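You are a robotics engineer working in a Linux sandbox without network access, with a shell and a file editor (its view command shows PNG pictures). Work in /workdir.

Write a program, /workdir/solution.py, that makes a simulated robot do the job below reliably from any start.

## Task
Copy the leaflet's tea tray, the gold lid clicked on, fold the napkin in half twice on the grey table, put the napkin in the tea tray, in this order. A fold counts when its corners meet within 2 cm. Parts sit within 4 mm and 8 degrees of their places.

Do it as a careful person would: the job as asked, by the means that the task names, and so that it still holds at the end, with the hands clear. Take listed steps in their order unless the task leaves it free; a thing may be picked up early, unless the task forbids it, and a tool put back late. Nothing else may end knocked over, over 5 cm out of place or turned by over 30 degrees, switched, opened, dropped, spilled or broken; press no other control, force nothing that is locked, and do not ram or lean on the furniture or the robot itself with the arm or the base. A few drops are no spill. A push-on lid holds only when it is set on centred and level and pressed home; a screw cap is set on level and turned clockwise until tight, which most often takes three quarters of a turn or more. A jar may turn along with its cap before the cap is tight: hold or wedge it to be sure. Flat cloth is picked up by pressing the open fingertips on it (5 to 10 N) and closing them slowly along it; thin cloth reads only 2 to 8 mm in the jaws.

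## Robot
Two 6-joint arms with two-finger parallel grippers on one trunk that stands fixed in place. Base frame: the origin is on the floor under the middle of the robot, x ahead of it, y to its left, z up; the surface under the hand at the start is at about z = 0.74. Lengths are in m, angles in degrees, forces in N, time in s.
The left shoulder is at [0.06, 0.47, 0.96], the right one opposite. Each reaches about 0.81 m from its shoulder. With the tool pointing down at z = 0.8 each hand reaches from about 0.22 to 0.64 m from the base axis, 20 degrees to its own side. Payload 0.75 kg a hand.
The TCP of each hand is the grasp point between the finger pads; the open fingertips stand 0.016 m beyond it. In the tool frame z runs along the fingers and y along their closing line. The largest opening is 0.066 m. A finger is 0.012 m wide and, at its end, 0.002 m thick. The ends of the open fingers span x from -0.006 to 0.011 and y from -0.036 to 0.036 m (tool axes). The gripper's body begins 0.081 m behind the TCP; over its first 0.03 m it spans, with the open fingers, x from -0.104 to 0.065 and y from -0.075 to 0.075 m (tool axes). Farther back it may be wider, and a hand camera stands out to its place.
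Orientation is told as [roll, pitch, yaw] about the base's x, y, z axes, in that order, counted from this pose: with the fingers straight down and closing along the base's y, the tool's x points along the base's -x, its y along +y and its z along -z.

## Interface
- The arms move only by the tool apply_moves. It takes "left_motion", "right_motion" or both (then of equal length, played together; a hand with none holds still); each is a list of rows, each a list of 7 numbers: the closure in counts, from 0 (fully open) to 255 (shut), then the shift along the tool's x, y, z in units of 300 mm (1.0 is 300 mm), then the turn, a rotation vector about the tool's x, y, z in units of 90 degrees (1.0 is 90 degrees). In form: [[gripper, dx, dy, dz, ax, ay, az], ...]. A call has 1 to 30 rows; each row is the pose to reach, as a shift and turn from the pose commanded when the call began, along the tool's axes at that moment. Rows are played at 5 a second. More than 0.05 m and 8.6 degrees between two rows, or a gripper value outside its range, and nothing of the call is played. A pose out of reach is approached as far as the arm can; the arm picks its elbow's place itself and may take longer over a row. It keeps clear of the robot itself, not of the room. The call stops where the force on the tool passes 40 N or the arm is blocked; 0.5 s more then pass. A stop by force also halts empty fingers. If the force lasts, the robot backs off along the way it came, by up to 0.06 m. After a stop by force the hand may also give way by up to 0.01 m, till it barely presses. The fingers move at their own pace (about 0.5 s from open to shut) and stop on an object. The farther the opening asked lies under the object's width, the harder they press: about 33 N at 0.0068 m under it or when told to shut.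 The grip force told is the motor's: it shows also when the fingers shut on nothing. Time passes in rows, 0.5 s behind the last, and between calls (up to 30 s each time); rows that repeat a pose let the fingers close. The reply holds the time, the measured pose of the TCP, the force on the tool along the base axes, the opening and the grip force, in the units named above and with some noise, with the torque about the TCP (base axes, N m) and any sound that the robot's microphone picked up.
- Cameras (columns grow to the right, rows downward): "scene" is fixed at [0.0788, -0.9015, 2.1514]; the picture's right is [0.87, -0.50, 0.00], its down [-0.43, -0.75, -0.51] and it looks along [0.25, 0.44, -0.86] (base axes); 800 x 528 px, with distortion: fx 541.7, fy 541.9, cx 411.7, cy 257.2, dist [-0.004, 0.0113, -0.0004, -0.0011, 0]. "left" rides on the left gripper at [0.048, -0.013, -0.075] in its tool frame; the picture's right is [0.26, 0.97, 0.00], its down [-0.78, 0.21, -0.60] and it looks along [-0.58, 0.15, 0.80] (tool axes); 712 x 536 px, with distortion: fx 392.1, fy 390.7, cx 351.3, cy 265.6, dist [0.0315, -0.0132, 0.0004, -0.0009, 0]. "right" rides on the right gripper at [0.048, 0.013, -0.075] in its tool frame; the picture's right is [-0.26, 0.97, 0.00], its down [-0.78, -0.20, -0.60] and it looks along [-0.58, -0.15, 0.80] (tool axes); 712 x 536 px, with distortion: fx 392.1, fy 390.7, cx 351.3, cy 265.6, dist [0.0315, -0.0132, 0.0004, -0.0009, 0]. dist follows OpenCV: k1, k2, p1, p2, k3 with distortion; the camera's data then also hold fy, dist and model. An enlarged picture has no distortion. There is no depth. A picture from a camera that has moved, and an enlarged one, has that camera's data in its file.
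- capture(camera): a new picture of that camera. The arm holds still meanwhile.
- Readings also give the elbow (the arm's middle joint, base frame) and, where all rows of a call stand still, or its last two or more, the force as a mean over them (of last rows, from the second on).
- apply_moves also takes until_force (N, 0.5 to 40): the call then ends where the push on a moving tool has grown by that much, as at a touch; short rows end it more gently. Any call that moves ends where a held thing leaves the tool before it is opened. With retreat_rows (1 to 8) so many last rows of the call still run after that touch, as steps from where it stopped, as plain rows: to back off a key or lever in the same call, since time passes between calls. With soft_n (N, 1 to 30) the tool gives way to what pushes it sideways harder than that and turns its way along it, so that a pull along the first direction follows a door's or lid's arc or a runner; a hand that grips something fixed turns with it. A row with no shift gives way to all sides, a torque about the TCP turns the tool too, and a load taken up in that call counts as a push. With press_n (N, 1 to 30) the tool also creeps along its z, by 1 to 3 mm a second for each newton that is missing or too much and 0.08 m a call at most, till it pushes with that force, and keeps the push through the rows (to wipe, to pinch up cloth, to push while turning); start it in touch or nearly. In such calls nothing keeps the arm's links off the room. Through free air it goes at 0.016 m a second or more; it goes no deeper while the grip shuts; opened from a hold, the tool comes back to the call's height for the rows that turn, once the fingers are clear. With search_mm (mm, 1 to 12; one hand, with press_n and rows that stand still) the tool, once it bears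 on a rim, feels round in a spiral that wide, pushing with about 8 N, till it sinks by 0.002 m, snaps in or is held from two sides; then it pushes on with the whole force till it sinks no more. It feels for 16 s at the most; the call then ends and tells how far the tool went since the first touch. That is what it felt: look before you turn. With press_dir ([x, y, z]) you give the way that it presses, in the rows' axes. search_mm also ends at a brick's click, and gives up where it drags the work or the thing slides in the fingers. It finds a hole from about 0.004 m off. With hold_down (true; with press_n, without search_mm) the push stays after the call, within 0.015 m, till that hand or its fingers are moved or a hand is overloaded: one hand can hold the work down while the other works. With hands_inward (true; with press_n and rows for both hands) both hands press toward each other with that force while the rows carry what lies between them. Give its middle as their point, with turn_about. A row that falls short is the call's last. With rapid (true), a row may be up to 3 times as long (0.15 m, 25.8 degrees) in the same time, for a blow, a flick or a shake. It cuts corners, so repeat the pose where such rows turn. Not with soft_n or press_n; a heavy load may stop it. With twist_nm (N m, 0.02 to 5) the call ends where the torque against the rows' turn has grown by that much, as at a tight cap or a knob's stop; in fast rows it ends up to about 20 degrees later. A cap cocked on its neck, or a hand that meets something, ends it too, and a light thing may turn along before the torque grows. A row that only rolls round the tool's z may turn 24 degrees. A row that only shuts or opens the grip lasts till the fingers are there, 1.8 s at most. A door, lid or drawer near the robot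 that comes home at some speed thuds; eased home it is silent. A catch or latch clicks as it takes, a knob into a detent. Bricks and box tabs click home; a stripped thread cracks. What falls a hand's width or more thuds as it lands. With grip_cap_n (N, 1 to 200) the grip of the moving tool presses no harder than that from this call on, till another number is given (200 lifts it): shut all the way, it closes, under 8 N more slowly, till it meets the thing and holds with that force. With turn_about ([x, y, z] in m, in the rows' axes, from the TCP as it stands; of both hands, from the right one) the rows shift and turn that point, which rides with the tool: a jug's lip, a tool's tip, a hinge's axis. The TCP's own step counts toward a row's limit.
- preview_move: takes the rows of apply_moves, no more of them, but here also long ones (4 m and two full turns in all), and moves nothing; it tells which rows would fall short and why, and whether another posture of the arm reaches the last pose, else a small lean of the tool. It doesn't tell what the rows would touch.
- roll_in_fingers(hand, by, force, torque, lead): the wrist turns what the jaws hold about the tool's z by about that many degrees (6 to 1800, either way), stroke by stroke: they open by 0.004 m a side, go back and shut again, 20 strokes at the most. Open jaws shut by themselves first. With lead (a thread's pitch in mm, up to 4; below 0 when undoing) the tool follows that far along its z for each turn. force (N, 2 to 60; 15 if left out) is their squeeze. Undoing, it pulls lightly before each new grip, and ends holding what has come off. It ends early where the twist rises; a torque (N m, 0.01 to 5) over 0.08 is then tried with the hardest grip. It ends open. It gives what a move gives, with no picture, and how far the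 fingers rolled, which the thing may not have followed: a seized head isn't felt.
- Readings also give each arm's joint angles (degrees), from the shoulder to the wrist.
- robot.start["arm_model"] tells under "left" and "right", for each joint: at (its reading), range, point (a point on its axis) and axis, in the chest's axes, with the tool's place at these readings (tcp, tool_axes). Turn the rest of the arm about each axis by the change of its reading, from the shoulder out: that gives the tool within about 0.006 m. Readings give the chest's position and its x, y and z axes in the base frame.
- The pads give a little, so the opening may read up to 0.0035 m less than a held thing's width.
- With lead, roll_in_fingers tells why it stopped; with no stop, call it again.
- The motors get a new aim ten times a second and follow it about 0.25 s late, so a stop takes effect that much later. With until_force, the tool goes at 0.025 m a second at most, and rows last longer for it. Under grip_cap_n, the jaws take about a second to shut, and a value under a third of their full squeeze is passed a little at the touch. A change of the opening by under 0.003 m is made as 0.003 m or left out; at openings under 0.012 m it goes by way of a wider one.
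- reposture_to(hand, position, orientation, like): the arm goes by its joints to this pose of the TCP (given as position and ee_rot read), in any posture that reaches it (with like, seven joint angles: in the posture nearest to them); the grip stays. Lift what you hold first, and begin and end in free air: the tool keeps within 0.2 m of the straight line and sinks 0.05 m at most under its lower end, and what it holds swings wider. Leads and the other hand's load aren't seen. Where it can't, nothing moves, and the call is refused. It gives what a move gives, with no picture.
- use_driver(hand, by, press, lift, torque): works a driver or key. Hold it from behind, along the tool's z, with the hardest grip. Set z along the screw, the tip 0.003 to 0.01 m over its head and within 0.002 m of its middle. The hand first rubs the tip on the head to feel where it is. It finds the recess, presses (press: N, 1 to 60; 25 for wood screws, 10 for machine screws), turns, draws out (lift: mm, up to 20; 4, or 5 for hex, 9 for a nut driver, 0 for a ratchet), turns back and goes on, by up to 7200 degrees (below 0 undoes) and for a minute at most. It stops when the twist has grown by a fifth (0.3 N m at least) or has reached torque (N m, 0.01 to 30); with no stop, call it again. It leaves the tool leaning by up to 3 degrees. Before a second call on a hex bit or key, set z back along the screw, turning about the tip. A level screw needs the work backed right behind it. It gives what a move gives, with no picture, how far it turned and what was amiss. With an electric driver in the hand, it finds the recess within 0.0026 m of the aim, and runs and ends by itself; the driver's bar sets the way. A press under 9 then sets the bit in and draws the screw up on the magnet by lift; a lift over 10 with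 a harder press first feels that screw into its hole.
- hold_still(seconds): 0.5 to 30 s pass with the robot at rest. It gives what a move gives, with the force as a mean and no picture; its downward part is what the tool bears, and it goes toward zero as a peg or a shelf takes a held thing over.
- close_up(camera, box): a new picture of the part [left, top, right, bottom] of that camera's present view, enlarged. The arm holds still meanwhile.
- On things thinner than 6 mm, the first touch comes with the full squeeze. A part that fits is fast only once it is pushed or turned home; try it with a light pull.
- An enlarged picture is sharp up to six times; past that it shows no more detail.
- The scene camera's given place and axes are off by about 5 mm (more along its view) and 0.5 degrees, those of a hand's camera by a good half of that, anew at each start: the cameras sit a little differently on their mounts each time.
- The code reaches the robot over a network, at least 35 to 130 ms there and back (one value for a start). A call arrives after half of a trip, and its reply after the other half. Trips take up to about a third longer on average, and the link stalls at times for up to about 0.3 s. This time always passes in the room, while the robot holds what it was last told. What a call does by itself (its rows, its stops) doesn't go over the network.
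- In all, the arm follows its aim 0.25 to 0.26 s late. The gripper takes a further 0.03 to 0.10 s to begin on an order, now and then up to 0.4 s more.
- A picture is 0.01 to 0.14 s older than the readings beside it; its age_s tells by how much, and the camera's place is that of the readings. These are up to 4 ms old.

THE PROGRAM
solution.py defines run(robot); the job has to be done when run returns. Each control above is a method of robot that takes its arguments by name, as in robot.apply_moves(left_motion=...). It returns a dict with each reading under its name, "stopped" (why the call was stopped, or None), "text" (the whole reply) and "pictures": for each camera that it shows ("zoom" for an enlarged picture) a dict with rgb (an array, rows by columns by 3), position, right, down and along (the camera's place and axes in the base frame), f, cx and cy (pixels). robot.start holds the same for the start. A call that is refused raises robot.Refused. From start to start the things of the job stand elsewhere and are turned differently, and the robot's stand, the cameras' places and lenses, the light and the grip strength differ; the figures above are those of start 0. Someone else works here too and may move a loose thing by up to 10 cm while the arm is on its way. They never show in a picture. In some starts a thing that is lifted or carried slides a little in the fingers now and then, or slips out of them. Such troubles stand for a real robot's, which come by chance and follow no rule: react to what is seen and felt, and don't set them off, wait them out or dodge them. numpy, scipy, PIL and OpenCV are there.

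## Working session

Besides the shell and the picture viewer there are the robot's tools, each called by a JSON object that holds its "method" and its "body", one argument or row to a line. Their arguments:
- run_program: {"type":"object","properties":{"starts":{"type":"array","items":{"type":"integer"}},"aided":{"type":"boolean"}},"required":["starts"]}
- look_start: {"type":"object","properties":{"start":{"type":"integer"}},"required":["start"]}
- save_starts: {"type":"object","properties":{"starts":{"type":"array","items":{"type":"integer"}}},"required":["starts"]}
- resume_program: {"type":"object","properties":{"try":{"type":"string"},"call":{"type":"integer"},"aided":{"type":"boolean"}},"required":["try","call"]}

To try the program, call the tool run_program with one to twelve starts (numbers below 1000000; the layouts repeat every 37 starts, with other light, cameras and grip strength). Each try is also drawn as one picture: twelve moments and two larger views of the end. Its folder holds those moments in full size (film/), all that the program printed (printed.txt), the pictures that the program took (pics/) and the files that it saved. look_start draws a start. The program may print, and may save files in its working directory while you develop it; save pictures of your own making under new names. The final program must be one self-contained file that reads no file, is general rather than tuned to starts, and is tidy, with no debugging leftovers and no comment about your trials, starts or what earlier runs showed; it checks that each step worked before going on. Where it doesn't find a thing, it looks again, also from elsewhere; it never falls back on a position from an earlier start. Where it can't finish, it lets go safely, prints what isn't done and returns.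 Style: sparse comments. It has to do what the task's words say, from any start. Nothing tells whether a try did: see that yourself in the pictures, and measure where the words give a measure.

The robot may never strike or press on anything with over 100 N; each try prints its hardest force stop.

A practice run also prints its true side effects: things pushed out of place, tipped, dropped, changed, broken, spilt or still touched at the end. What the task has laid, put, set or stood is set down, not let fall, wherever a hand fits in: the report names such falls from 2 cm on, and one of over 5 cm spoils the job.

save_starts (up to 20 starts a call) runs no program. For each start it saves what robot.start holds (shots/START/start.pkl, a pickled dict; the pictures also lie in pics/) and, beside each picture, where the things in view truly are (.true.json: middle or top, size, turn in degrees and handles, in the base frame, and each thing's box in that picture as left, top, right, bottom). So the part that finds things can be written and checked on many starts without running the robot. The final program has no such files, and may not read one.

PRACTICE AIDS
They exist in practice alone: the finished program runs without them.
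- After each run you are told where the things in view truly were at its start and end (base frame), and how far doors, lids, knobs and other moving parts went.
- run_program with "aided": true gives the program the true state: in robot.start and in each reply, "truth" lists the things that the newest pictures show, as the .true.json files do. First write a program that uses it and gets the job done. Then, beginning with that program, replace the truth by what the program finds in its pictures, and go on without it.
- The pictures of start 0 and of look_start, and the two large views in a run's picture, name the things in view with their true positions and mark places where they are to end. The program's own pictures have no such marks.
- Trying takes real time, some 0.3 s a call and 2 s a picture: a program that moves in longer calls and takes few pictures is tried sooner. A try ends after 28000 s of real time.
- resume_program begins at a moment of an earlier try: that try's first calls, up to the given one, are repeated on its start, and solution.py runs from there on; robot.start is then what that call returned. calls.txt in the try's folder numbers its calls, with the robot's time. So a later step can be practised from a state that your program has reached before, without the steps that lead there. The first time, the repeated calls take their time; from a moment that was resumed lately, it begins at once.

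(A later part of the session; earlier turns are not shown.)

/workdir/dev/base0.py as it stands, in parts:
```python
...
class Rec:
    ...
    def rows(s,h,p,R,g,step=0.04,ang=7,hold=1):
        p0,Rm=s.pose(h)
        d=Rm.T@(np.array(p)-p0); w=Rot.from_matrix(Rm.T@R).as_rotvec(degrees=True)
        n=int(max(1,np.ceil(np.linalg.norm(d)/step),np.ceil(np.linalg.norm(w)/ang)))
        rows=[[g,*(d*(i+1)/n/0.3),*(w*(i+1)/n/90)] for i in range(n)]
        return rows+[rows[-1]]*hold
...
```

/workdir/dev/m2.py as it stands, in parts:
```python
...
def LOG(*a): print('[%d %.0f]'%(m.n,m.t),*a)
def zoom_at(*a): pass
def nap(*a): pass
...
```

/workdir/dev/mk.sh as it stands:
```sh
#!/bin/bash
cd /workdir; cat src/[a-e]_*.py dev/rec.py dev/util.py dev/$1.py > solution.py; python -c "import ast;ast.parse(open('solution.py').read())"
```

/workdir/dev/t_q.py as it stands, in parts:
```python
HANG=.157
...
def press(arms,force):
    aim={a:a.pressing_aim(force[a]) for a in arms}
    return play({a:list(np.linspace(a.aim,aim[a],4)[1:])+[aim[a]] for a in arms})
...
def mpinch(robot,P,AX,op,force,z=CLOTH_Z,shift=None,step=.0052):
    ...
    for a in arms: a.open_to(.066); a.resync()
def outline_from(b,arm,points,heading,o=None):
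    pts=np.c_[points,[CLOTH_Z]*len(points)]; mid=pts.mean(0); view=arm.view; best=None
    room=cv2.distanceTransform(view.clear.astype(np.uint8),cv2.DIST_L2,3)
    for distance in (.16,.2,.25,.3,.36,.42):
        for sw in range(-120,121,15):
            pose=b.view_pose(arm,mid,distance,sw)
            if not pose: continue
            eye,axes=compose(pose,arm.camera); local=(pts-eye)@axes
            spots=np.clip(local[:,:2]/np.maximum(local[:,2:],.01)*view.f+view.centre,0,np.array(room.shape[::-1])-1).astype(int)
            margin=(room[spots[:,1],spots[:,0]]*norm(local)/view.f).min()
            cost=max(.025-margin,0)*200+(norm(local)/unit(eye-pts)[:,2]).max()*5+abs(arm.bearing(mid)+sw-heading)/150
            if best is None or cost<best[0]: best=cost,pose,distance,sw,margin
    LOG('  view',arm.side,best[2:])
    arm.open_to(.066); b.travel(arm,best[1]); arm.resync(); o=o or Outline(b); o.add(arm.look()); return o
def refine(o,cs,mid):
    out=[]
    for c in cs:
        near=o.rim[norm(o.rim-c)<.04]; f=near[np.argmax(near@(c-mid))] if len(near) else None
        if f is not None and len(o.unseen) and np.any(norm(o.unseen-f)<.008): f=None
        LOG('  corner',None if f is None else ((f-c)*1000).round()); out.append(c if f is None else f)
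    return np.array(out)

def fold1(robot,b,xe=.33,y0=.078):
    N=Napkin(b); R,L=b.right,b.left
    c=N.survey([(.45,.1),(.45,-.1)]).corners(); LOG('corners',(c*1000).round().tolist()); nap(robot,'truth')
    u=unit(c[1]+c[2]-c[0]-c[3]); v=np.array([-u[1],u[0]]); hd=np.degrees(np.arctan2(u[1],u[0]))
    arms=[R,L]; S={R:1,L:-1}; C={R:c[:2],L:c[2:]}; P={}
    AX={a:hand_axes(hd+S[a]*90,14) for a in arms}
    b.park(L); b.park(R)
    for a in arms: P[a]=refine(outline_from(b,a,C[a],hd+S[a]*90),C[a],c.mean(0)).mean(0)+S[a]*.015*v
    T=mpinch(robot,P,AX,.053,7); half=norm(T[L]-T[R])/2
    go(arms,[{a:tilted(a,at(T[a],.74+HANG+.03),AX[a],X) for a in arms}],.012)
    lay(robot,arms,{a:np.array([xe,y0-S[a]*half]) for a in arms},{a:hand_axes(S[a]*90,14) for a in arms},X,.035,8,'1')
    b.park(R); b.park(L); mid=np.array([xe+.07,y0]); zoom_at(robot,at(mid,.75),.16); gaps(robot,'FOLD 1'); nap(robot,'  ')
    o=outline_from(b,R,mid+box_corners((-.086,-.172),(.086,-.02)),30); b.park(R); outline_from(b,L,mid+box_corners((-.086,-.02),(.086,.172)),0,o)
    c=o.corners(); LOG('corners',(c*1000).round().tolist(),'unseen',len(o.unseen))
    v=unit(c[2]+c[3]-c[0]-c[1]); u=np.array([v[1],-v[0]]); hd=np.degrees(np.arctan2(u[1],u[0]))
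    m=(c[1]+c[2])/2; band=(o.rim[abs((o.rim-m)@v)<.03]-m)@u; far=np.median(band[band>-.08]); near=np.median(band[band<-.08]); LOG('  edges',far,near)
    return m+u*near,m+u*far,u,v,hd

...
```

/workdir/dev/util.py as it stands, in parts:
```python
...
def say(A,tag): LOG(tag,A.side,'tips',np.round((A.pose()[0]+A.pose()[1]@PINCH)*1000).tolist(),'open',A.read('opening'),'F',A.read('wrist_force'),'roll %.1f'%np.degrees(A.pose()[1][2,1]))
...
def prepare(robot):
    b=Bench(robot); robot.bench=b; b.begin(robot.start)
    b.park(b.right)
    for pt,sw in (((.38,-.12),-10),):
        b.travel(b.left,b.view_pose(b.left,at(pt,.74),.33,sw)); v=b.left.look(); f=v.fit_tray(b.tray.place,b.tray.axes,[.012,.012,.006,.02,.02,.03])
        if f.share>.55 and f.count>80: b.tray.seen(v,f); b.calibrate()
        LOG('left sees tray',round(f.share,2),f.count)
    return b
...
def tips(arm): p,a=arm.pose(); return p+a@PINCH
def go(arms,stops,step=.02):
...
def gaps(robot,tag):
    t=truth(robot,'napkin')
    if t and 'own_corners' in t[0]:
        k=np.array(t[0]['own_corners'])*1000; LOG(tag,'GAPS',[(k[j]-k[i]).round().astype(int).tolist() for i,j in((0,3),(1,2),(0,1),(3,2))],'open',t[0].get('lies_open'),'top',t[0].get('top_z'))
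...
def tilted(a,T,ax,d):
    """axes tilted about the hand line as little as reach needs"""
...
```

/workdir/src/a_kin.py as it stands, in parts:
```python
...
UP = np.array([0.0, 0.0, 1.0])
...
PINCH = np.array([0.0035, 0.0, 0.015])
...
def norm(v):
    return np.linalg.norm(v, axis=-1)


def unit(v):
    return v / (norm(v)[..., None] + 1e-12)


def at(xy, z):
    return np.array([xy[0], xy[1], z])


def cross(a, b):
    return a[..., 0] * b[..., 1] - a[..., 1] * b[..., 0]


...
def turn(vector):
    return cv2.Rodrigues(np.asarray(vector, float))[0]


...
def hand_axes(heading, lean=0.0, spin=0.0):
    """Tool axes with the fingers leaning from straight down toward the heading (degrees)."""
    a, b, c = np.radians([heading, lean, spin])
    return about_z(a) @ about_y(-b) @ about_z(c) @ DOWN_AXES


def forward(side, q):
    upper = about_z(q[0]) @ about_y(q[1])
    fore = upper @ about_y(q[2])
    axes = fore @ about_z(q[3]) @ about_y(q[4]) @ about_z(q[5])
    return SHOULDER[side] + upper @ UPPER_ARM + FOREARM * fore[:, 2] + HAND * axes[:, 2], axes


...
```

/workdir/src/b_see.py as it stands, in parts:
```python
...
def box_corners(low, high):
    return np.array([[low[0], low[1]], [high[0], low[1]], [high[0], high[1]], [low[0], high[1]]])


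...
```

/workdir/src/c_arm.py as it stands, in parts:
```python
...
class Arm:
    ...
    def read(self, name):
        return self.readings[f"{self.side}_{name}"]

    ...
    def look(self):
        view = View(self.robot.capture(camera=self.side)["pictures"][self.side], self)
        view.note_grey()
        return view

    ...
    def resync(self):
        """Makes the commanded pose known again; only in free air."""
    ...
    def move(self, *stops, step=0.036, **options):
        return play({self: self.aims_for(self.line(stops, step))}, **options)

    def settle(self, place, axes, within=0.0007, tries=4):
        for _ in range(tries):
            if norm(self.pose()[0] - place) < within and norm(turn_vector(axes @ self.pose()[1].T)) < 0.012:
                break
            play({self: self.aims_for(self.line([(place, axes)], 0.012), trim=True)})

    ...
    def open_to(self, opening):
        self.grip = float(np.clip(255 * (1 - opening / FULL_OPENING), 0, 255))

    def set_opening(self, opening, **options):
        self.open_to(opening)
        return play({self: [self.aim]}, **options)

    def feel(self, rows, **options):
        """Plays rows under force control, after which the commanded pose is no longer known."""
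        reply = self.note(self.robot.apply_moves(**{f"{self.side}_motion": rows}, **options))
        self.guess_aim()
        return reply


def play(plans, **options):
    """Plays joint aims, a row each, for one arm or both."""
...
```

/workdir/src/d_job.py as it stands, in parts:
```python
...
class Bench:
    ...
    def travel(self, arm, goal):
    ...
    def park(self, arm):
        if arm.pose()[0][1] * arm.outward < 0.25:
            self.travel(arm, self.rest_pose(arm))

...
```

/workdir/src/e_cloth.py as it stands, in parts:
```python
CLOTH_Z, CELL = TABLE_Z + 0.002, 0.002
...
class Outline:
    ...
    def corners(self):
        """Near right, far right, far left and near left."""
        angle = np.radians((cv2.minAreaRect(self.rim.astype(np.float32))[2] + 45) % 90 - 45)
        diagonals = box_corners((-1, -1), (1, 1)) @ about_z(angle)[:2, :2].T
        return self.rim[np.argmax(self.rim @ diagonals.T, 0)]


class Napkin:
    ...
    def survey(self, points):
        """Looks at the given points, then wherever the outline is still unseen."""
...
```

```bash
cd /workdir; cat dev/e14.py | head -40; cat dev/m2.py; cat dev/pk.py; grep -E "VARIANT|PINCH|FOLD|GAPS|corners|edges" runs/023_start234/log.txt | cut -c1-220
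```

```text
exec(open('/workdir/dev/lab.py').read())
import re
for run in sorted(glob.glob('/workdir/runs/0[12]*')):
    try: L=pickle.load(open(run+'/log.pkl','rb'))
    except Exception: continue
    n=0
    for name,kw,d,l in L:
        t=d.get('text','')
        for m in re.finditer(r'(left|right) hand out of reach[^\n]*',t):
            if ('body' in m.group(0) or 'other arm' in m.group(0)) and n<2:
                n+=1; o=[]
                for s in('left','right'):
                    ax=Rotation.from_euler('xyz',d[s+'_ee_rot'],degrees=True).as_matrix()@DOWN_AXES; p=np.array(d[s+'_position'])
                    if 'other arm' in m.group(0) or s==m.group(1): o.append((s[0],(p*1000).round().tolist(),np.round(d[s+'_ee_rot']).tolist(),'wrist',((p-.2*ax[:,2])*1000).round().tolist()))
                print(run[14:],d['n'],m.group(1),'body' if 'body' in m.group(0) else 'arm',o)
        if d.get('stopped') and 'other arm' in d['stopped'] and n<2:
            n+=1; print(run[14:],d['n'],'BLOCK',[(s[0],(np.array(d[s+'_position'])*1000).round().tolist(),np.round(d[s+'_ee_rot']).tolist()) for s in('left','right')])
# mock with a pinch that always holds, and a napkin that shrinks after each lay
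exec(open('/workdir/dev/lab.py').read()); exec(open('/workdir/dev/mock.py').read()); exec(open('/workdir/dev/util.py').read()); exec(open('/workdir/dev/%s.py'%sys.argv[2]).read())
m=Mock(int(sys.argv[1])); t0=time.time()
def LOG(*a): print('[%d %.0f]'%(m.n,m.t),*a)
def zoom_at(*a): pass
def nap(*a): pass
_grip=m.grip
def grip(h,g): _grip(h,g); m.op[h]=max(m.op[h],.002)
m.grip=grip
_z=lay
def lay(robot,arms,end,AX,back,slack,tilt,tag,*k,**kw):
    w=.1715 if '1' in tag else .086; O=np.mean(list(end.values()),0)-.015*back
    m.nap=np.c_[O+box_corners([0,-w],[.1715,w])@np.array([back,[-back[1],back[0]]]),[.741]*4]; return _z(robot,arms,end,AX,back,slack,tilt,tag,*k,**kw)
main(m)
import sys,pickle,cv2,numpy as np
# pk.py out cols width crop(x0,y0,x1,y1 or -) run:lo-hi[:cam] ...
out,cols,w,crop=sys.argv[1],int(sys.argv[2]),int(sys.argv[3]),sys.argv[4]; ims=[]
for spec in sys.argv[5:]:
    p=spec.split(':'); L=pickle.load(open('/workdir/runs/%s/log.pkl'%p[0].replace('_','_start'),'rb'))
    ns=[n for r in p[1].split(',') for n in range(int(r.split('-')[0]),int(r.split('-')[-1])+1)]
    for name,kw,d,l in L:
        if d.get('n') in ns and name in('capture','close_up'):
            for c,pic in d['pictures'].items():
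                if len(p)>2 and c[0] not in p[2]: continue
                im=cv2.imdecode(np.frombuffer(pic['rgb'],np.uint8),1)[:,:,::-1]
                if crop!='-' and c!='zoom': x0,y0,x1,y1=map(int,crop.split(',')); im=im[y0:y1,x0:x1]
                h=int(w*.75); s=min(w/im.shape[1],h/im.shape[0]); im=cv2.resize(im,None,fx=s,fy=s,interpolation=cv2.INTER_AREA if s<1 else cv2.INTER_CUBIC)
                t=np.zeros((h,w,3),np.uint8); t[:min(h,im.shape[0]),:min(w,im.shape[1])]=im[:h,:w]; cv2.putText(t,'%s %d %s'%(p[0],d['n'],c[0]),(4,14),0,.45,(255,0,0),1); ims.append(t)
while len(ims)%cols: ims.append(np.zeros_like(ims[0]))
cv2.imwrite(out,np.vstack([np.hstack(ims[i:i+cols]) for i in range(0,len(ims),cols)]),[1,90]); print(len(ims))
[15 26] VARIANT F 9 lean 6 in 0.034 nin 0.018 step 0.0052 slack 0.03 depth 0.04 lift 0.04
[25 40] corners [[286.0, -74.0], [624.0, -74.0], [618.0, 266.0], [280.0, 268.0]]
[38 63] PINCH right off [ 1.1 -0.2  0.6] roll 0.0 op 0.0019 [-0.5, -0.9, 8.8]
[38 63] PINCH left off [ 1.1 -0.9  1.4] roll -0.0 op 0.0019 [-1.3, 0.0, 12.4]
[39 63]   pinched GAPS [[296, -7, 0], [300, -7, 0], [-6, -344, 0], [-2, -344, 0]] open 0.9 top 0.757
[48 87] FOLD 1 GAPS [[9, -10, 1], [1, -9, 0], [0, -344, 0], [-8, -343, -1]] open 0.54 top 0.756
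[53 98] corners [[314.0, -98.0], [482.0, -98.0], [482.0, 242.0], [318.0, 240.0]] unseen 0
[53 98]   edges 0.009911331936782085 -0.1620030803476405
[60 118] PINCH right off [1.6 1.4 3.2] roll 0.0 op 0.0058 [0.3, 1.0, 13.1]
[60 118] PINCH left off [-0.8 -0.2  0.5] roll 0.1 op 0.011 [-1.1, 0.6, 13.3]
[61 118]   pinched GAPS [[11, -18, 0], [3, -6, 1], [0, -299, 0], [-8, -287, 1]] open 0.45 top 0.768
[65 122] 2 half GAPS [[18, -25, 0], [7, -7, 1], [5, -289, 0], [-6, -271, 1]] open 0.44 top 0.803
[68 128] 2 hang GAPS [[78, 13, 26], [109, 33, 4], [-34, -57, 0], [-3, -37, -22]] open 0.12 top 0.921
[71 133] 2 laid GAPS [[118, -61, 1], [100, 21, 0], [6, -66, 0], [-12, 16, -1]] open 0.29 top 0.776
[77 149] FOLD 2 GAPS [[119, -66, 1], [100, 21, 0], [6, -66, 0], [-13, 21, -1]] open 0.32 top 0.768
[79 153] corners [[320.0, -42.0], [498.0, -40.0], [472.0, 124.0], [272.0, 110.0]] unseen 17
[87 167] PINCH right off [ 4.8 22.2  0.7] roll -0.3 op 0.0036 [-2.8, -7.7, 10.9]
[88 167]   pinched GAPS [[122, -69, 0], [102, 21, 0], [4, -66, 0], [-16, 24, 0]] open 0.29 top 0.777
[92 170] 3 half GAPS [[121, -81, 0], [110, 8, 1], [-5, -63, -1], [-16, 26, 0]] open 0.28 top 0.806
[95 175] 3 rim GAPS [[110, -93, 0], [107, -5, 0], [-12, -60, 0], [-15, 28, 0]] open 0.28 top 0.811
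[97 180] 3 laid GAPS [[99, -103, 0], [90, -59, 0], [-5, -10, 0], [-14, 34, 0]] open 0.3 top 0.783
[102 187] END GAPS [[101, -102, 0], [90, -60, 0], [-5, -9, 0], [-16, 33, 0]] open 0.32 top 0.775
```

```bash
cd /workdir; python - <<'E'
s=open('dev/t_q.py').read()
head=s[:s.index('def lay(')]
mid=s[s.index('def outline_from'):s.index('def fold1')]
new='''
def lay(robot,arms,end,AX,back,slack,tilt,tag,floor=.74,H=HANG,sweep=.024):
    n=np.cross(at(back,0),UP); L=H+slack
    def pose(s,z,t=0): return {a:tilted(a,at(end[a]+(L-s)*back,floor+z),turn(n*np.radians(t))@AX[a],back) for a in arms}
    go(arms,[pose(0,H+.03),pose(0,H+.014)],.012)
    if tag=='2': zoom_at(robot,at(end[arms[0]]+.15*back+.07*X,.82),.13); gaps(robot,tag+' hang'); nap(robot,'  ')
    go(arms,[pose(.03,H-.006),pose(.07,H-.03),pose(.13,H-.085,tilt/2),pose(L,.014+.004*(tag=='2'),tilt)],.012)
    for a in arms[:1+(tag=='2')]: a.look(); say(a,'  laid')
    gaps(robot,tag+' laid')
    for a in arms: a.open_to(.018)
    play({a:[a.aim] for a in arms})
    go(arms,[pose(L+sweep,.016+.008*tilt/25+.006*(tag=='2'),tilt),pose(L+sweep+.004,.06)],.008)
    for a in arms: a.open_to(.066); a.resync()
'''
main='''
def fold1(robot,b,xe=.47,y0=.078,sweep=.024):
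    N=Napkin(b); R,L=b.right,b.left
    c=N.survey([(.45,.1),(.45,-.1)]).corners(); LOG('corners',(c*1000).round().tolist()); nap(robot,'truth')
    u=unit(c[1]+c[2]-c[0]-c[3]); v=np.array([-u[1],u[0]]); hd=np.degrees(np.arctan2(u[1],u[0]))
    arms=[R,L]; S={R:1,L:-1}; C={R:c[:2],L:c[2:]}; P={}
    AX={a:hand_axes(hd+S[a]*90,14) for a in arms}
    b.park(L); b.park(R)
    for a in arms: C[a]=refine(outline_from(b,a,C[a],hd+S[a]*90),C[a],c.mean(0)); P[a]=C[a].mean(0)+S[a]*.015*v
    skew=(C[R][1]-C[R][0]+C[L][0]-C[L][1])@unit(P[L]-P[R])/2; LOG('skew',skew)
    T=mpinch(robot,P,AX,.053,7); half=norm(T[L]-T[R])/2
    go(arms,[{a:tilted(a,at(T[a],.74+HANG+.03),AX[a],X) for a in arms}],.012)
    lay(robot,arms,{a:np.array([xe,y0-S[a]*half]) for a in arms},{a:hand_axes(S[a]*90,14) for a in arms},-X,.035,8,'1',sweep=sweep)
    b.park(R); b.park(L); mid=np.array([xe-.07,y0]); zoom_at(robot,at(mid,.75),.16); gaps(robot,'FOLD 1'); nap(robot,'  ')
    o=outline_from(b,R,mid+box_corners((-.086,-.172),(.086,-.02)),30); b.park(R); outline_from(b,L,mid+box_corners((-.086,-.02),(.086,.172)),0,o)
    c=o.corners(); LOG('corners',(c*1000).round().tolist(),'unseen',len(o.unseen))
    v=unit(c[2]+c[3]-c[0]-c[1]); u=np.array([v[1],-v[0]]); hd=np.degrees(np.arctan2(u[1],u[0]))
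    m=(c[1]+c[2])/2; band=(o.rim[abs((o.rim-m)@v)<.03]-m)@u; far=np.median(band[band>-.08]); near=np.median(band[band<-.08]); LOG('  edges',far,near)
    ends=(o.rim[abs((o.rim-m)@u-near-.02)<.015]-m)@v; side=(ends.max()+ends.min())/2-.0045; LOG('  side',side)
    return m+u*near+v*side,m+u*far,u,v,hd

def main(robot):
    b=prepare(robot); R,L=b.right,b.left; arms=[R,L]; S={R:1,L:-1}
    rng=np.random.default_rng(int(abs(robot.start['pictures'].get('scene',{'position':[.1]})['position'][0])*1e4)+3)
    lean=rng.choice([25,33]); ninset=rng.choice([.006,.009,.012]); inset=rng.choice([.014,.02]); sweep=rng.choice([.024,.03]); sweep2=rng.choice([.02,.03])
    depth=rng.choice([.012,.02]); roll=rng.choice([0,20,35]); op=.053
    LOG('VARIANT lean',lean,'nin',ninset,'in',inset,'sweep',sweep,sweep2,'depth',depth,'roll',roll)
    near,far,u,v,hd=fold1(robot,b,sweep=sweep)
    P={R:near+u*ninset,L:far-u*inset}; AX={R:hand_axes(hd,lean),L:hand_axes(hd,6)}; LOG('P',[(P[a]*1000).round() for a in arms])
    for a in (L,R): b.travel(a,(at(P[a],.80)-AX[a]@PINCH,AX[a])); a.resync(); a.look()
    T=mpinch(robot,P,AX,op,{R:7,L:9},CLOTH_Z+.008); half=norm(T[L]-T[R])/2; mid=(T[L]+T[R])/2
    go(arms,[{a:(at(T[a],.785),AX[a]) for a in arms}],.012)
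    for a in arms: a.look(); say(a,'  half')
    gaps(robot,'2 half')
    go(arms,[{a:tilted(a,at(T[a]+.02*Y,.74+HANG+.03),AX[a],Y) for a in arms}],.012)
    lay(robot,arms,{a:np.array([mid[0]-S[a]*half,-.02]) for a in arms},{R:hand_axes(0,lean),L:hand_axes(0,8)},Y,.03,0,'2',H=HANG-.006,sweep=sweep2)
    go(arms,[{a:(tips(a)+[0,-S[a]*.05,.03],a.pose()[1]) for a in arms}],.02)
    b.park(R); b.park(L); mid=np.array([mid[0],.04]); zoom_at(robot,at(mid,.75),.11); gaps(robot,'FOLD 2'); nap(robot,'  ')
    transfer(robot,b,mid,depth,roll)
def transfer(robot,b,mid,depth,tilt,lift=.04):
    R=b.right
    o=outline_from(b,R,mid+box_corners((-.1,-.1),(.1,.1)),60); c=o.corners(); LOG('corners',(c*1000).round().tolist(),'unseen',len(o.unseen))
    u=unit(c[1]-c[0]); v=np.array([-u[1],u[0]]); hd=np.degrees(np.arctan2(u[1],u[0])); E=(c[0]+c[1])/2
    band=(o.rim[abs((o.rim-E)@u)<.02]-E)@v; E=E+v*np.median(band[band<.08]); op=depth+.02
    ax=turn(at(u,0)*np.radians(tilt))@hand_axes(hd,10); w=ax[:,1]*np.sign(ax[2,1]+1e-6*ax[1,1]); op=op/np.cos(np.radians(tilt))
    low=at(E-.02*v,CLOTH_Z); R.open_to(op); P=low+w*op/2
    b.travel(R,(P+.05*UP-ax@PINCH,ax)); R.resync(); R.look()
    go([R],[{R:(P+.012*UP,ax)}],.012); R.settle(P+.008*UP-ax@PINCH,ax,.0012,2); go([R],[{R:(P+.001*UP,ax)}],.003); R.look()
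    T=at(E+(depth-.002)*v,CLOTH_Z+.002); n=8
    press([R],{R:2}); rows=[]
    p0,a0=forward(R.side,R.aim)
    for t in np.arange(1,n+1)/n:
        rows.append([float(255*(1-op*(1-t)/.066)),*(a0.T@(T-P)*t/.3).tolist(),0,0,0])
    R.grip=255.; R.feel(rows); say(R,'PINCH 3'); R.look(); gaps(robot,'3 pinched'); T=T[:2]
    go([R],[{R:(at(T,.76),ax)}],.008); R.resync()
    go([R],[{R:(at(T-.01*v,.74+lift),ax)}],.012); R.look(); say(R,'  half'); zoom_at(robot,at(mid,.76),.11); gaps(robot,'3 half')
    basin=b.tray.place[:2]-.043*X; rim=b.tray.place[1]+.15; end=basin-Y*(.105-depth); roll=lambda t:turn(np.radians([t,0,0]))@hand_axes(0,10); ax=roll(max(tilt,15))
    go([R],[{R:(np.array([basin[0],min(rim+.03,T[1]-.05),.74+lift]),ax)},{R:(np.array([basin[0],rim-.06,.745+lift]),ax)}],.01); R.look(); zoom_at(robot,np.array([basin[0],rim,.76]),.12); gaps(robot,'3 rim')
    go([R],[{R:(at(end+.04*Y,.746+lift*.8),ax)},{R:(at(end,.76),roll(30))}],.01); R.look(); gaps(robot,'3 laid')
    R.set_opening(.018); go([R],[{R:(at(end-depth*Y,.775),roll(30))},{R:(at(end-(depth+.01)*Y,.82),roll(20))}],.008)
    R.open_to(.066); R.move((R.pose()[0]+[0,-.05,.1],R.pose()[1])); R.look(); zoom_at(robot,at(basin,.75),.12); gaps(robot,'END'); nap(robot,'  ')
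'''
open('dev/t_r.py','w').write(head+new+mid+main)
E
sed -i "s/O=np.mean(list(end.values()),0)-.015\*back/O=np.mean(list(end.values()),0)-.015*back/" dev/m2.py
python dev/m2.py 49 t_r 2>&1 | tail -50 | cut -c1-200
```

```text
[13 21] left sees tray 0.84 449
[13 21] VARIANT lean 25 nin 0.006 in 0.02 sweep 0.024 0.02 depth 0.012 roll 35
[23 35] corners [[286.0, -76.0], [622.0, -82.0], [624.0, 260.0], [284.0, 266.0]]
[24 38]   view right (0.25, 45, np.float64(0.0434319620825163))
[26 41]   corner [-4.  0.]
[26 41]   corner [-2.  0.]
[26 41]   view left (0.25, -60, np.float64(0.028602791904453938))
[28 45]   corner [ 0. -2.]
[28 45]   corner [2. 0.]
[28 45] skew -0.0032312765119303644
[34 63] PINCH right off [-8.5 -8.9 -1. ] roll 1.6 op 0.002 [0, 0, 0]
[34 63] PINCH left off [-5.   2.8 -1.1] roll -1.2 op 0.002 [0, 0, 0]
[40 94]   laid right tips [470.0, -83.0, 754.0] open 0.002 F [0, 0, 0] roll 8.0
[44 109]   view right (0.42, -30, np.float64(0.032159396388560975))
[47 115]   view left (0.42, 30, np.float64(0.03688789347761277))
[49 118] corners [[312.0, -92.0], [484.0, -90.0], [484.0, 250.0], [314.0, 248.0]] unseen 0
[49 118]   edges 0.0020029325132834676 -0.16802280267086336
[49 118]   side -0.006935283584432762
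[49 118] P [array([322.,  74.]), array([466.,  80.])]
[59 141] PINCH right off [ -5.1 -10.5  -0.2] roll -2.4 op 0.002 [0, 0, 0]
[59 141] PINCH left off [-7.6  6.2 -2.1] roll 1.4 op 0.002 [0, 0, 0]
[63 147]   half right tips [317.0, 63.0, 785.0] open 0.002 F [0, 0, 0] roll -0.0
[64 147]   half left tips [458.0, 86.0, 785.0] open 0.002 F [0, 0, 0] roll 0.0
[64 147]    tilted right -3
[65 154]    tilted right -24
[65 154]    tilted right -24
[66 160]    tilted right -15
[66 160]    tilted left 9
[68 170]   laid right tips [316.0, -20.0, 758.0] open 0.002 F [0, 0, 0] roll -0.0
[69 170]   laid left tips [459.0, -20.0, 758.0] open 0.002 F [0, 0, 0] roll -8.9
[70 172]    tilted left 15
[70 172]    tilted left 15
[74 186]   view right (0.42, 45, np.float64(0.02244972109452812))
[76 190] corners [[300.0, -34.0], [470.0, -34.0], [470.0, 138.0], [300.0, 136.0]] unseen 0
[84 202] PINCH 3 right tips [382.0, -30.0, 743.0] open 0.002 F [0, 0, 0] roll 32.3
[88 207]   half right tips [385.0, -34.0, 780.0] open 0.002 F [0, 0, 0] roll 32.9
```

```bash
cd /workdir; dev/mk.sh t_r
```

```text
(no output)
```

{"method": "run_program", "body": {
  "starts": [12,49,86,123,160,197,234,271],
  "aided": true
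}}

```text
start 12: the program ran to its end; ended at 191 s after 105 calls; force stops 0; side effects: none; picture: runs/024_start12/film.png
truly, at the start (base frame, m): small tea cup middle [0.302, 0.528, 0.767], turned -171.0 degrees; small tea cup middle [0.642, 0.343, 0.767], turned 64.0 degrees; honey pot middle [0.728, 0.306, 0.777], turned -121.0 degrees; honey pot lid middle [0.284, 0.393, 0.754], turned 155.0 degrees; tea caddy middle [0.428, 0.483, 0.773], turned 168.0 degrees; tea strainer middle [0.464, 0.576, 0.754], turned -94.0 degrees; caddy lid middle [0.5, 0.399, 0.748], turned -68.0 degrees; napkin middle [0.458, 0.088, 0.74], its own corners [[0.283, 0.267, 0.741], [0.283, -0.077, 0.741], [0.624, -0.084, 0.741], [0.625, 0.26, 0.741]], 100% lying open; grey table top [0.585, 0.06, 0.74], turned -90.0 degrees; tea tray top [0.396, -0.285, 0.746], turned -90.0 degrees; tea tray middle [0.44, -0.285, 0.749], turned -90.0 degrees
truly, at the end (base frame, m): small tea cup middle [0.302, 0.528, 0.767], turned -171.0 degrees; small tea cup middle [0.642, 0.343, 0.767], turned 64.0 degrees; honey pot middle [0.728, 0.306, 0.777], turned -121.0 degrees; honey pot lid middle [0.284, 0.393, 0.754], turned 155.0 degrees; tea caddy middle [0.428, 0.483, 0.773], turned 168.0 degrees; tea strainer middle [0.464, 0.576, 0.754], turned -94.0 degrees; caddy lid middle [0.5, 0.399, 0.748], turned -68.0 degrees; napkin middle [0.407, 0.028, 0.745], its own corners [[0.333, 0.134, 0.741], [0.323, 0.084, 0.741], [0.333, 0.084, 0.741], [0.334, 0.119, 0.741]], 28% lying open; grey table top [0.585, 0.06, 0.74], turned -90.0 degrees; tea tray top [0.396, -0.285, 0.746], turned -90.0 degrees; tea tray middle [0.44, -0.285, 0.749], turned -90.0 degrees

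start 49: the program ran to its end; ended at 198 s after 108 calls; force stops 0; side effects: none; picture: runs/024_start49/film.png
truly, at the start (base frame, m): small tea cup middle [0.302, 0.528, 0.767], turned -171.0 degrees; small tea cup middle [0.642, 0.343, 0.767], turned 64.0 degrees; honey pot middle [0.728, 0.306, 0.777], turned -121.0 degrees; honey pot lid middle [0.284, 0.393, 0.754], turned 155.0 degrees; tea caddy middle [0.428, 0.483, 0.773], turned 168.0 degrees; tea strainer middle [0.464, 0.576, 0.754], turned -94.0 degrees; caddy lid middle [0.5, 0.399, 0.748], turned -68.0 degrees; napkin middle [0.458, 0.088, 0.74], its own corners [[0.283, 0.267, 0.741], [0.283, -0.077, 0.741], [0.624, -0.084, 0.741], [0.625, 0.26, 0.741]], 100% lying open; grey table top [0.585, 0.06, 0.74], turned -90.0 degrees; tea tray top [0.396, -0.285, 0.746], turned -90.0 degrees; tea tray middle [0.44, -0.285, 0.749], turned -90.0 degrees
truly, at the end (base frame, m): small tea cup middle [0.302, 0.528, 0.767], turned -171.0 degrees; small tea cup middle [0.642, 0.343, 0.767], turned 64.0 degrees; honey pot middle [0.728, 0.306, 0.777], turned -121.0 degrees; honey pot lid middle [0.284, 0.393, 0.754], turned 155.0 degrees; tea caddy middle [0.428, 0.483, 0.773], turned 168.0 degrees; tea strainer middle [0.464, 0.576, 0.754], turned -94.0 degrees; caddy lid middle [0.5, 0.399, 0.748], turned -68.0 degrees; napkin middle [0.391, -0.292, 0.75], its own corners [[0.314, -0.194, 0.751], [0.309, -0.235, 0.747], [0.317, -0.206, 0.747], [0.311, -0.204, 0.747]], 28% lying open; grey table top [0.585, 0.06, 0.74], turned -90.0 degrees; tea tray middle [0.44, -0.285, 0.749], turned -90.0 degrees

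start 86: the program ran to its end; ended at 208 s after 111 calls; force stops 0; side effects: none; picture: runs/024_start86/film.png
truly, at the start (base frame, m): small tea cup middle [0.302, 0.528, 0.767], turned -171.0 degrees; small tea cup middle [0.642, 0.343, 0.767], turned 64.0 degrees; honey pot middle [0.728, 0.306, 0.777], turned -121.0 degrees; honey pot lid middle [0.284, 0.393, 0.754], turned 155.0 degrees; tea caddy middle [0.428, 0.484, 0.773], turned 168.0 degrees; tea strainer middle [0.464, 0.576, 0.754], turned -94.0 degrees; caddy lid middle [0.5, 0.4, 0.748], turned -68.0 degrees; napkin middle [0.458, 0.088, 0.74], its own corners [[0.283, 0.267, 0.741], [0.283, -0.076, 0.741], [0.624, -0.083, 0.741], [0.624, 0.26, 0.741]], 100% lying open; grey table top [0.585, 0.06, 0.74], turned -90.0 degrees; tea tray top [0.397, -0.285, 0.746], turned -90.0 degrees; tea tray middle [0.44, -0.285, 0.749], turned -90.0 degrees
truly, at the end (base frame, m): small tea cup middle [0.302, 0.528, 0.767], turned -171.0 degrees; small tea cup middle [0.642, 0.343, 0.767], turned 64.0 degrees; honey pot middle [0.728, 0.306, 0.777], turned -121.0 degrees; honey pot lid middle [0.284, 0.393, 0.754], turned 155.0 degrees; tea caddy middle [0.428, 0.484, 0.773], turned 168.0 degrees; tea strainer middle [0.464, 0.576, 0.754], turned -94.0 degrees; caddy lid middle [0.5, 0.4, 0.748], turned -68.0 degrees; napkin middle [0.411, -0.272, 0.755], its own corners [[0.283, -0.224, 0.762], [0.295, -0.227, 0.747], [0.416, -0.159, 0.747], [0.418, -0.15, 0.76]], 33% lying open; grey table top [0.585, 0.06, 0.74], turned -90.0 degrees; tea tray top [0.396, -0.285, 0.746], turned -90.0 degrees; tea tray middle [0.44, -0.285, 0.749], turned -90.0 degrees

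start 123: the program ran to its end; ended at 195 s after 108 calls; force stops 0; side effects: none; picture: runs/024_start123/film.png
truly, at the start (base frame, m): small tea cup middle [0.302, 0.528, 0.767], turned -171.0 degrees; small tea cup middle [0.642, 0.343, 0.767], turned 64.0 degrees; honey pot middle [0.728, 0.306, 0.777], turned -121.0 degrees; honey pot lid middle [0.284, 0.393, 0.754], turned 155.0 degrees; tea caddy middle [0.428, 0.483, 0.773], turned 168.0 degrees; tea strainer middle [0.464, 0.576, 0.754], turned -94.0 degrees; caddy lid middle [0.5, 0.399, 0.748], turned -68.0 degrees; napkin middle [0.458, 0.088, 0.74], its own corners [[0.283, 0.267, 0.741], [0.283, -0.077, 0.741], [0.624, -0.084, 0.741], [0.625, 0.26, 0.741]], 100% lying open; grey table top [0.585, 0.06, 0.74], turned -90.0 degrees; tea tray top [0.396, -0.285, 0.746], turned -90.0 degrees; tea tray middle [0.44, -0.285, 0.749], turned -90.0 degrees
truly, at the end (base frame, m): small tea cup middle [0.302, 0.528, 0.767], turned -171.0 degrees; small tea cup middle [0.642, 0.343, 0.767], turned 64.0 degrees; honey pot middle [0.728, 0.306, 0.777], turned -121.0 degrees; honey pot lid middle [0.284, 0.393, 0.754], turned 155.0 degrees; tea caddy middle [0.428, 0.483, 0.773], turned 168.0 degrees; tea strainer middle [0.464, 0.576, 0.754], turned -94.0 degrees; caddy lid middle [0.5, 0.399, 0.748], turned -68.0 degrees; napkin middle [0.394, 0.037, 0.745], its own corners [[0.306, 0.131, 0.741], [0.313, 0.087, 0.741], [0.32, 0.089, 0.741], [0.315, 0.128, 0.741]], 28% lying open; grey table top [0.585, 0.06, 0.74], turned -90.0 degrees; tea tray middle [0.44, -0.285, 0.749], turned -90.0 degrees

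start 160: the program ran to its end; ended at 206 s after 115 calls; force stops 0; side effects: none; picture: runs/024_start160/film.png
truly, at the start (base frame, m): small tea cup middle [0.302, 0.528, 0.767], turned -171.0 degrees; small tea cup middle [0.642, 0.343, 0.767], turned 64.0 degrees; honey pot middle [0.728, 0.306, 0.777], turned -121.0 degrees; honey pot lid middle [0.284, 0.393, 0.754], turned 155.0 degrees; tea caddy middle [0.428, 0.484, 0.773], turned 168.0 degrees; tea strainer middle [0.464, 0.576, 0.754], turned -94.0 degrees; caddy lid middle [0.5, 0.4, 0.748], turned -68.0 degrees; napkin middle [0.458, 0.088, 0.74], its own corners [[0.283, 0.267, 0.741], [0.283, -0.076, 0.741], [0.624, -0.083, 0.741], [0.624, 0.26, 0.741]], 100% lying open; grey table top [0.585, 0.06, 0.74], turned -90.0 degrees; tea tray top [0.397, -0.285, 0.746], turned -90.0 degrees; tea tray middle [0.44, -0.285, 0.749], turned -90.0 degrees
truly, at the end (base frame, m): small tea cup middle [0.302, 0.528, 0.767], turned -171.0 degrees; small tea cup middle [0.642, 0.343, 0.767], turned 64.0 degrees; honey pot middle [0.728, 0.306, 0.777], turned -121.0 degrees; honey pot lid middle [0.284, 0.393, 0.754], turned 155.0 degrees; tea caddy middle [0.428, 0.484, 0.773], turned 168.0 degrees; tea strainer middle [0.464, 0.576, 0.754], turned -94.0 degrees; caddy lid middle [0.5, 0.4, 0.748], turned -68.0 degrees; napkin middle [0.392, -0.295, 0.75], its own corners [[0.303, -0.202, 0.747], [0.32, -0.241, 0.746], [0.322, -0.211, 0.747], [0.305, -0.21, 0.747]], 28% lying open; grey table top [0.585, 0.06, 0.74], turned -90.0 degrees; tea tray top [0.397, -0.285, 0.746], turned -90.0 degrees; tea tray middle [0.44, -0.285, 0.749], turned -90.0 degrees

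start 197: the program ran to its end; ended at 194 s after 108 calls; force stops 0; side effects: none; picture: runs/024_start197/film.png
truly, at the start (base frame, m): small tea cup middle [0.302, 0.528, 0.767], turned -171.0 degrees; small tea cup middle [0.642, 0.343, 0.767], turned 64.0 degrees; honey pot middle [0.728, 0.306, 0.777], turned -121.0 degrees; honey pot lid middle [0.284, 0.393, 0.754], turned 155.0 degrees; tea caddy middle [0.428, 0.484, 0.773], turned 168.0 degrees; tea strainer middle [0.464, 0.576, 0.754], turned -94.0 degrees; caddy lid middle [0.5, 0.4, 0.748], turned -68.0 degrees; napkin middle [0.458, 0.088, 0.74], its own corners [[0.283, 0.267, 0.741], [0.283, -0.076, 0.741], [0.624, -0.083, 0.741], [0.624, 0.26, 0.741]], 100% lying open; grey table top [0.585, 0.06, 0.74], turned -90.0 degrees; tea tray top [0.397, -0.285, 0.746], turned -90.0 degrees; tea tray middle [0.44, -0.285, 0.749], turned -90.0 degrees
truly, at the end (base frame, m): small tea cup middle [0.302, 0.528, 0.767], turned -171.0 degrees; small tea cup middle [0.642, 0.343, 0.767], turned 64.0 degrees; honey pot middle [0.728, 0.306, 0.777], turned -121.0 degrees; honey pot lid middle [0.284, 0.393, 0.754], turned 155.0 degrees; tea caddy middle [0.428, 0.484, 0.773], turned 168.0 degrees; tea strainer middle [0.464, 0.576, 0.754], turned -94.0 degrees; caddy lid middle [0.5, 0.4, 0.748], turned -68.0 degrees; napkin middle [0.394, -0.297, 0.75], its own corners [[0.312, -0.201, 0.748], [0.31, -0.244, 0.747], [0.32, -0.208, 0.747], [0.318, -0.208, 0.747]], 28% lying open; grey table top [0.585, 0.06, 0.74], turned -90.0 degrees; tea tray top [0.397, -0.285, 0.746], turned -90.0 degrees; tea tray middle [0.44, -0.285, 0.749], turned -90.0 degrees

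start 234: the program ran to its end; ended at 187 s after 107 calls; force stops 0; side effects: none; picture: runs/024_start234/film.png
truly, at the start (base frame, m): small tea cup middle [0.302, 0.528, 0.767], turned -171.0 degrees; small tea cup middle [0.642, 0.343, 0.767], turned 64.0 degrees; honey pot middle [0.728, 0.306, 0.777], turned -121.0 degrees; honey pot lid middle [0.284, 0.393, 0.754], turned 155.0 degrees; tea caddy middle [0.428, 0.483, 0.773], turned 168.0 degrees; tea strainer middle [0.464, 0.576, 0.754], turned -94.0 degrees; caddy lid middle [0.5, 0.399, 0.748], turned -68.0 degrees; napkin middle [0.458, 0.088, 0.74], its own corners [[0.283, 0.267, 0.741], [0.283, -0.077, 0.741], [0.624, -0.084, 0.741], [0.625, 0.26, 0.741]], 100% lying open; grey table top [0.585, 0.06, 0.74], turned -90.0 degrees; tea tray top [0.396, -0.285, 0.746], turned -90.0 degrees; tea tray middle [0.44, -0.285, 0.749], turned -90.0 degrees
truly, at the end (base frame, m): small tea cup middle [0.302, 0.528, 0.767], turned -171.0 degrees; small tea cup middle [0.642, 0.343, 0.767], turned 64.0 degrees; honey pot middle [0.728, 0.306, 0.777], turned -121.0 degrees; honey pot lid middle [0.284, 0.393, 0.754], turned 155.0 degrees; tea caddy middle [0.428, 0.483, 0.773], turned 168.0 degrees; caddy lid middle [0.5, 0.399, 0.748], turned -68.0 degrees; napkin middle [0.39, -0.298, 0.75], its own corners [[0.314, -0.196, 0.747], [0.312, -0.236, 0.747], [0.332, -0.202, 0.747], [0.321, -0.199, 0.747]], 28% lying open; grey table top [0.585, 0.06, 0.74], turned -90.0 degrees; tea tray top [0.396, -0.285, 0.746], turned -90.0 degrees; tea tray middle [0.44, -0.285, 0.749], turned -90.0 degrees

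start 271: the program ran to its end; ended at 200 s after 108 calls; force stops 0; side effects: none; picture: runs/024_start271/film.png
truly, at the start (base frame, m): small tea cup middle [0.302, 0.528, 0.767], turned -171.0 degrees; small tea cup middle [0.642, 0.343, 0.767], turned 64.0 degrees; honey pot middle [0.728, 0.306, 0.777], turned -121.0 degrees; honey pot lid middle [0.284, 0.393, 0.754], turned 155.0 degrees; tea caddy middle [0.428, 0.483, 0.773], turned 168.0 degrees; tea strainer middle [0.464, 0.576, 0.754], turned -94.0 degrees; caddy lid middle [0.5, 0.399, 0.748], turned -68.0 degrees; napkin middle [0.458, 0.088, 0.74], its own corners [[0.283, 0.267, 0.741], [0.283, -0.077, 0.741], [0.624, -0.084, 0.741], [0.625, 0.26, 0.741]], 100% lying open; grey table top [0.585, 0.06, 0.74], turned -90.0 degrees; tea tray top [0.396, -0.285, 0.746], turned -90.0 degrees; tea tray middle [0.44, -0.285, 0.749], turned -90.0 degrees
truly, at the end (base frame, m): small tea cup middle [0.302, 0.528, 0.767], turned -171.0 degrees; small tea cup middle [0.642, 0.343, 0.767], turned 64.0 degrees; honey pot middle [0.728, 0.306, 0.777], turned -121.0 degrees; honey pot lid middle [0.284, 0.393, 0.754], turned 155.0 degrees; tea caddy middle [0.428, 0.483, 0.773], turned 168.0 degrees; tea strainer middle [0.464, 0.576, 0.754], turned -94.0 degrees; caddy lid middle [0.5, 0.399, 0.748], turned -68.0 degrees; napkin middle [0.406, -0.282, 0.754], its own corners [[0.356, -0.196, 0.751], [0.361, -0.206, 0.747], [0.41, -0.161, 0.747], [0.387, -0.158, 0.747]], 28% lying open; grey table top [0.585, 0.06, 0.74], turned -90.0 degrees; tea tray top [0.396, -0.285, 0.746], turned -90.0 degrees; tea tray middle [0.44, -0.285, 0.749], turned -90.0 degrees
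```

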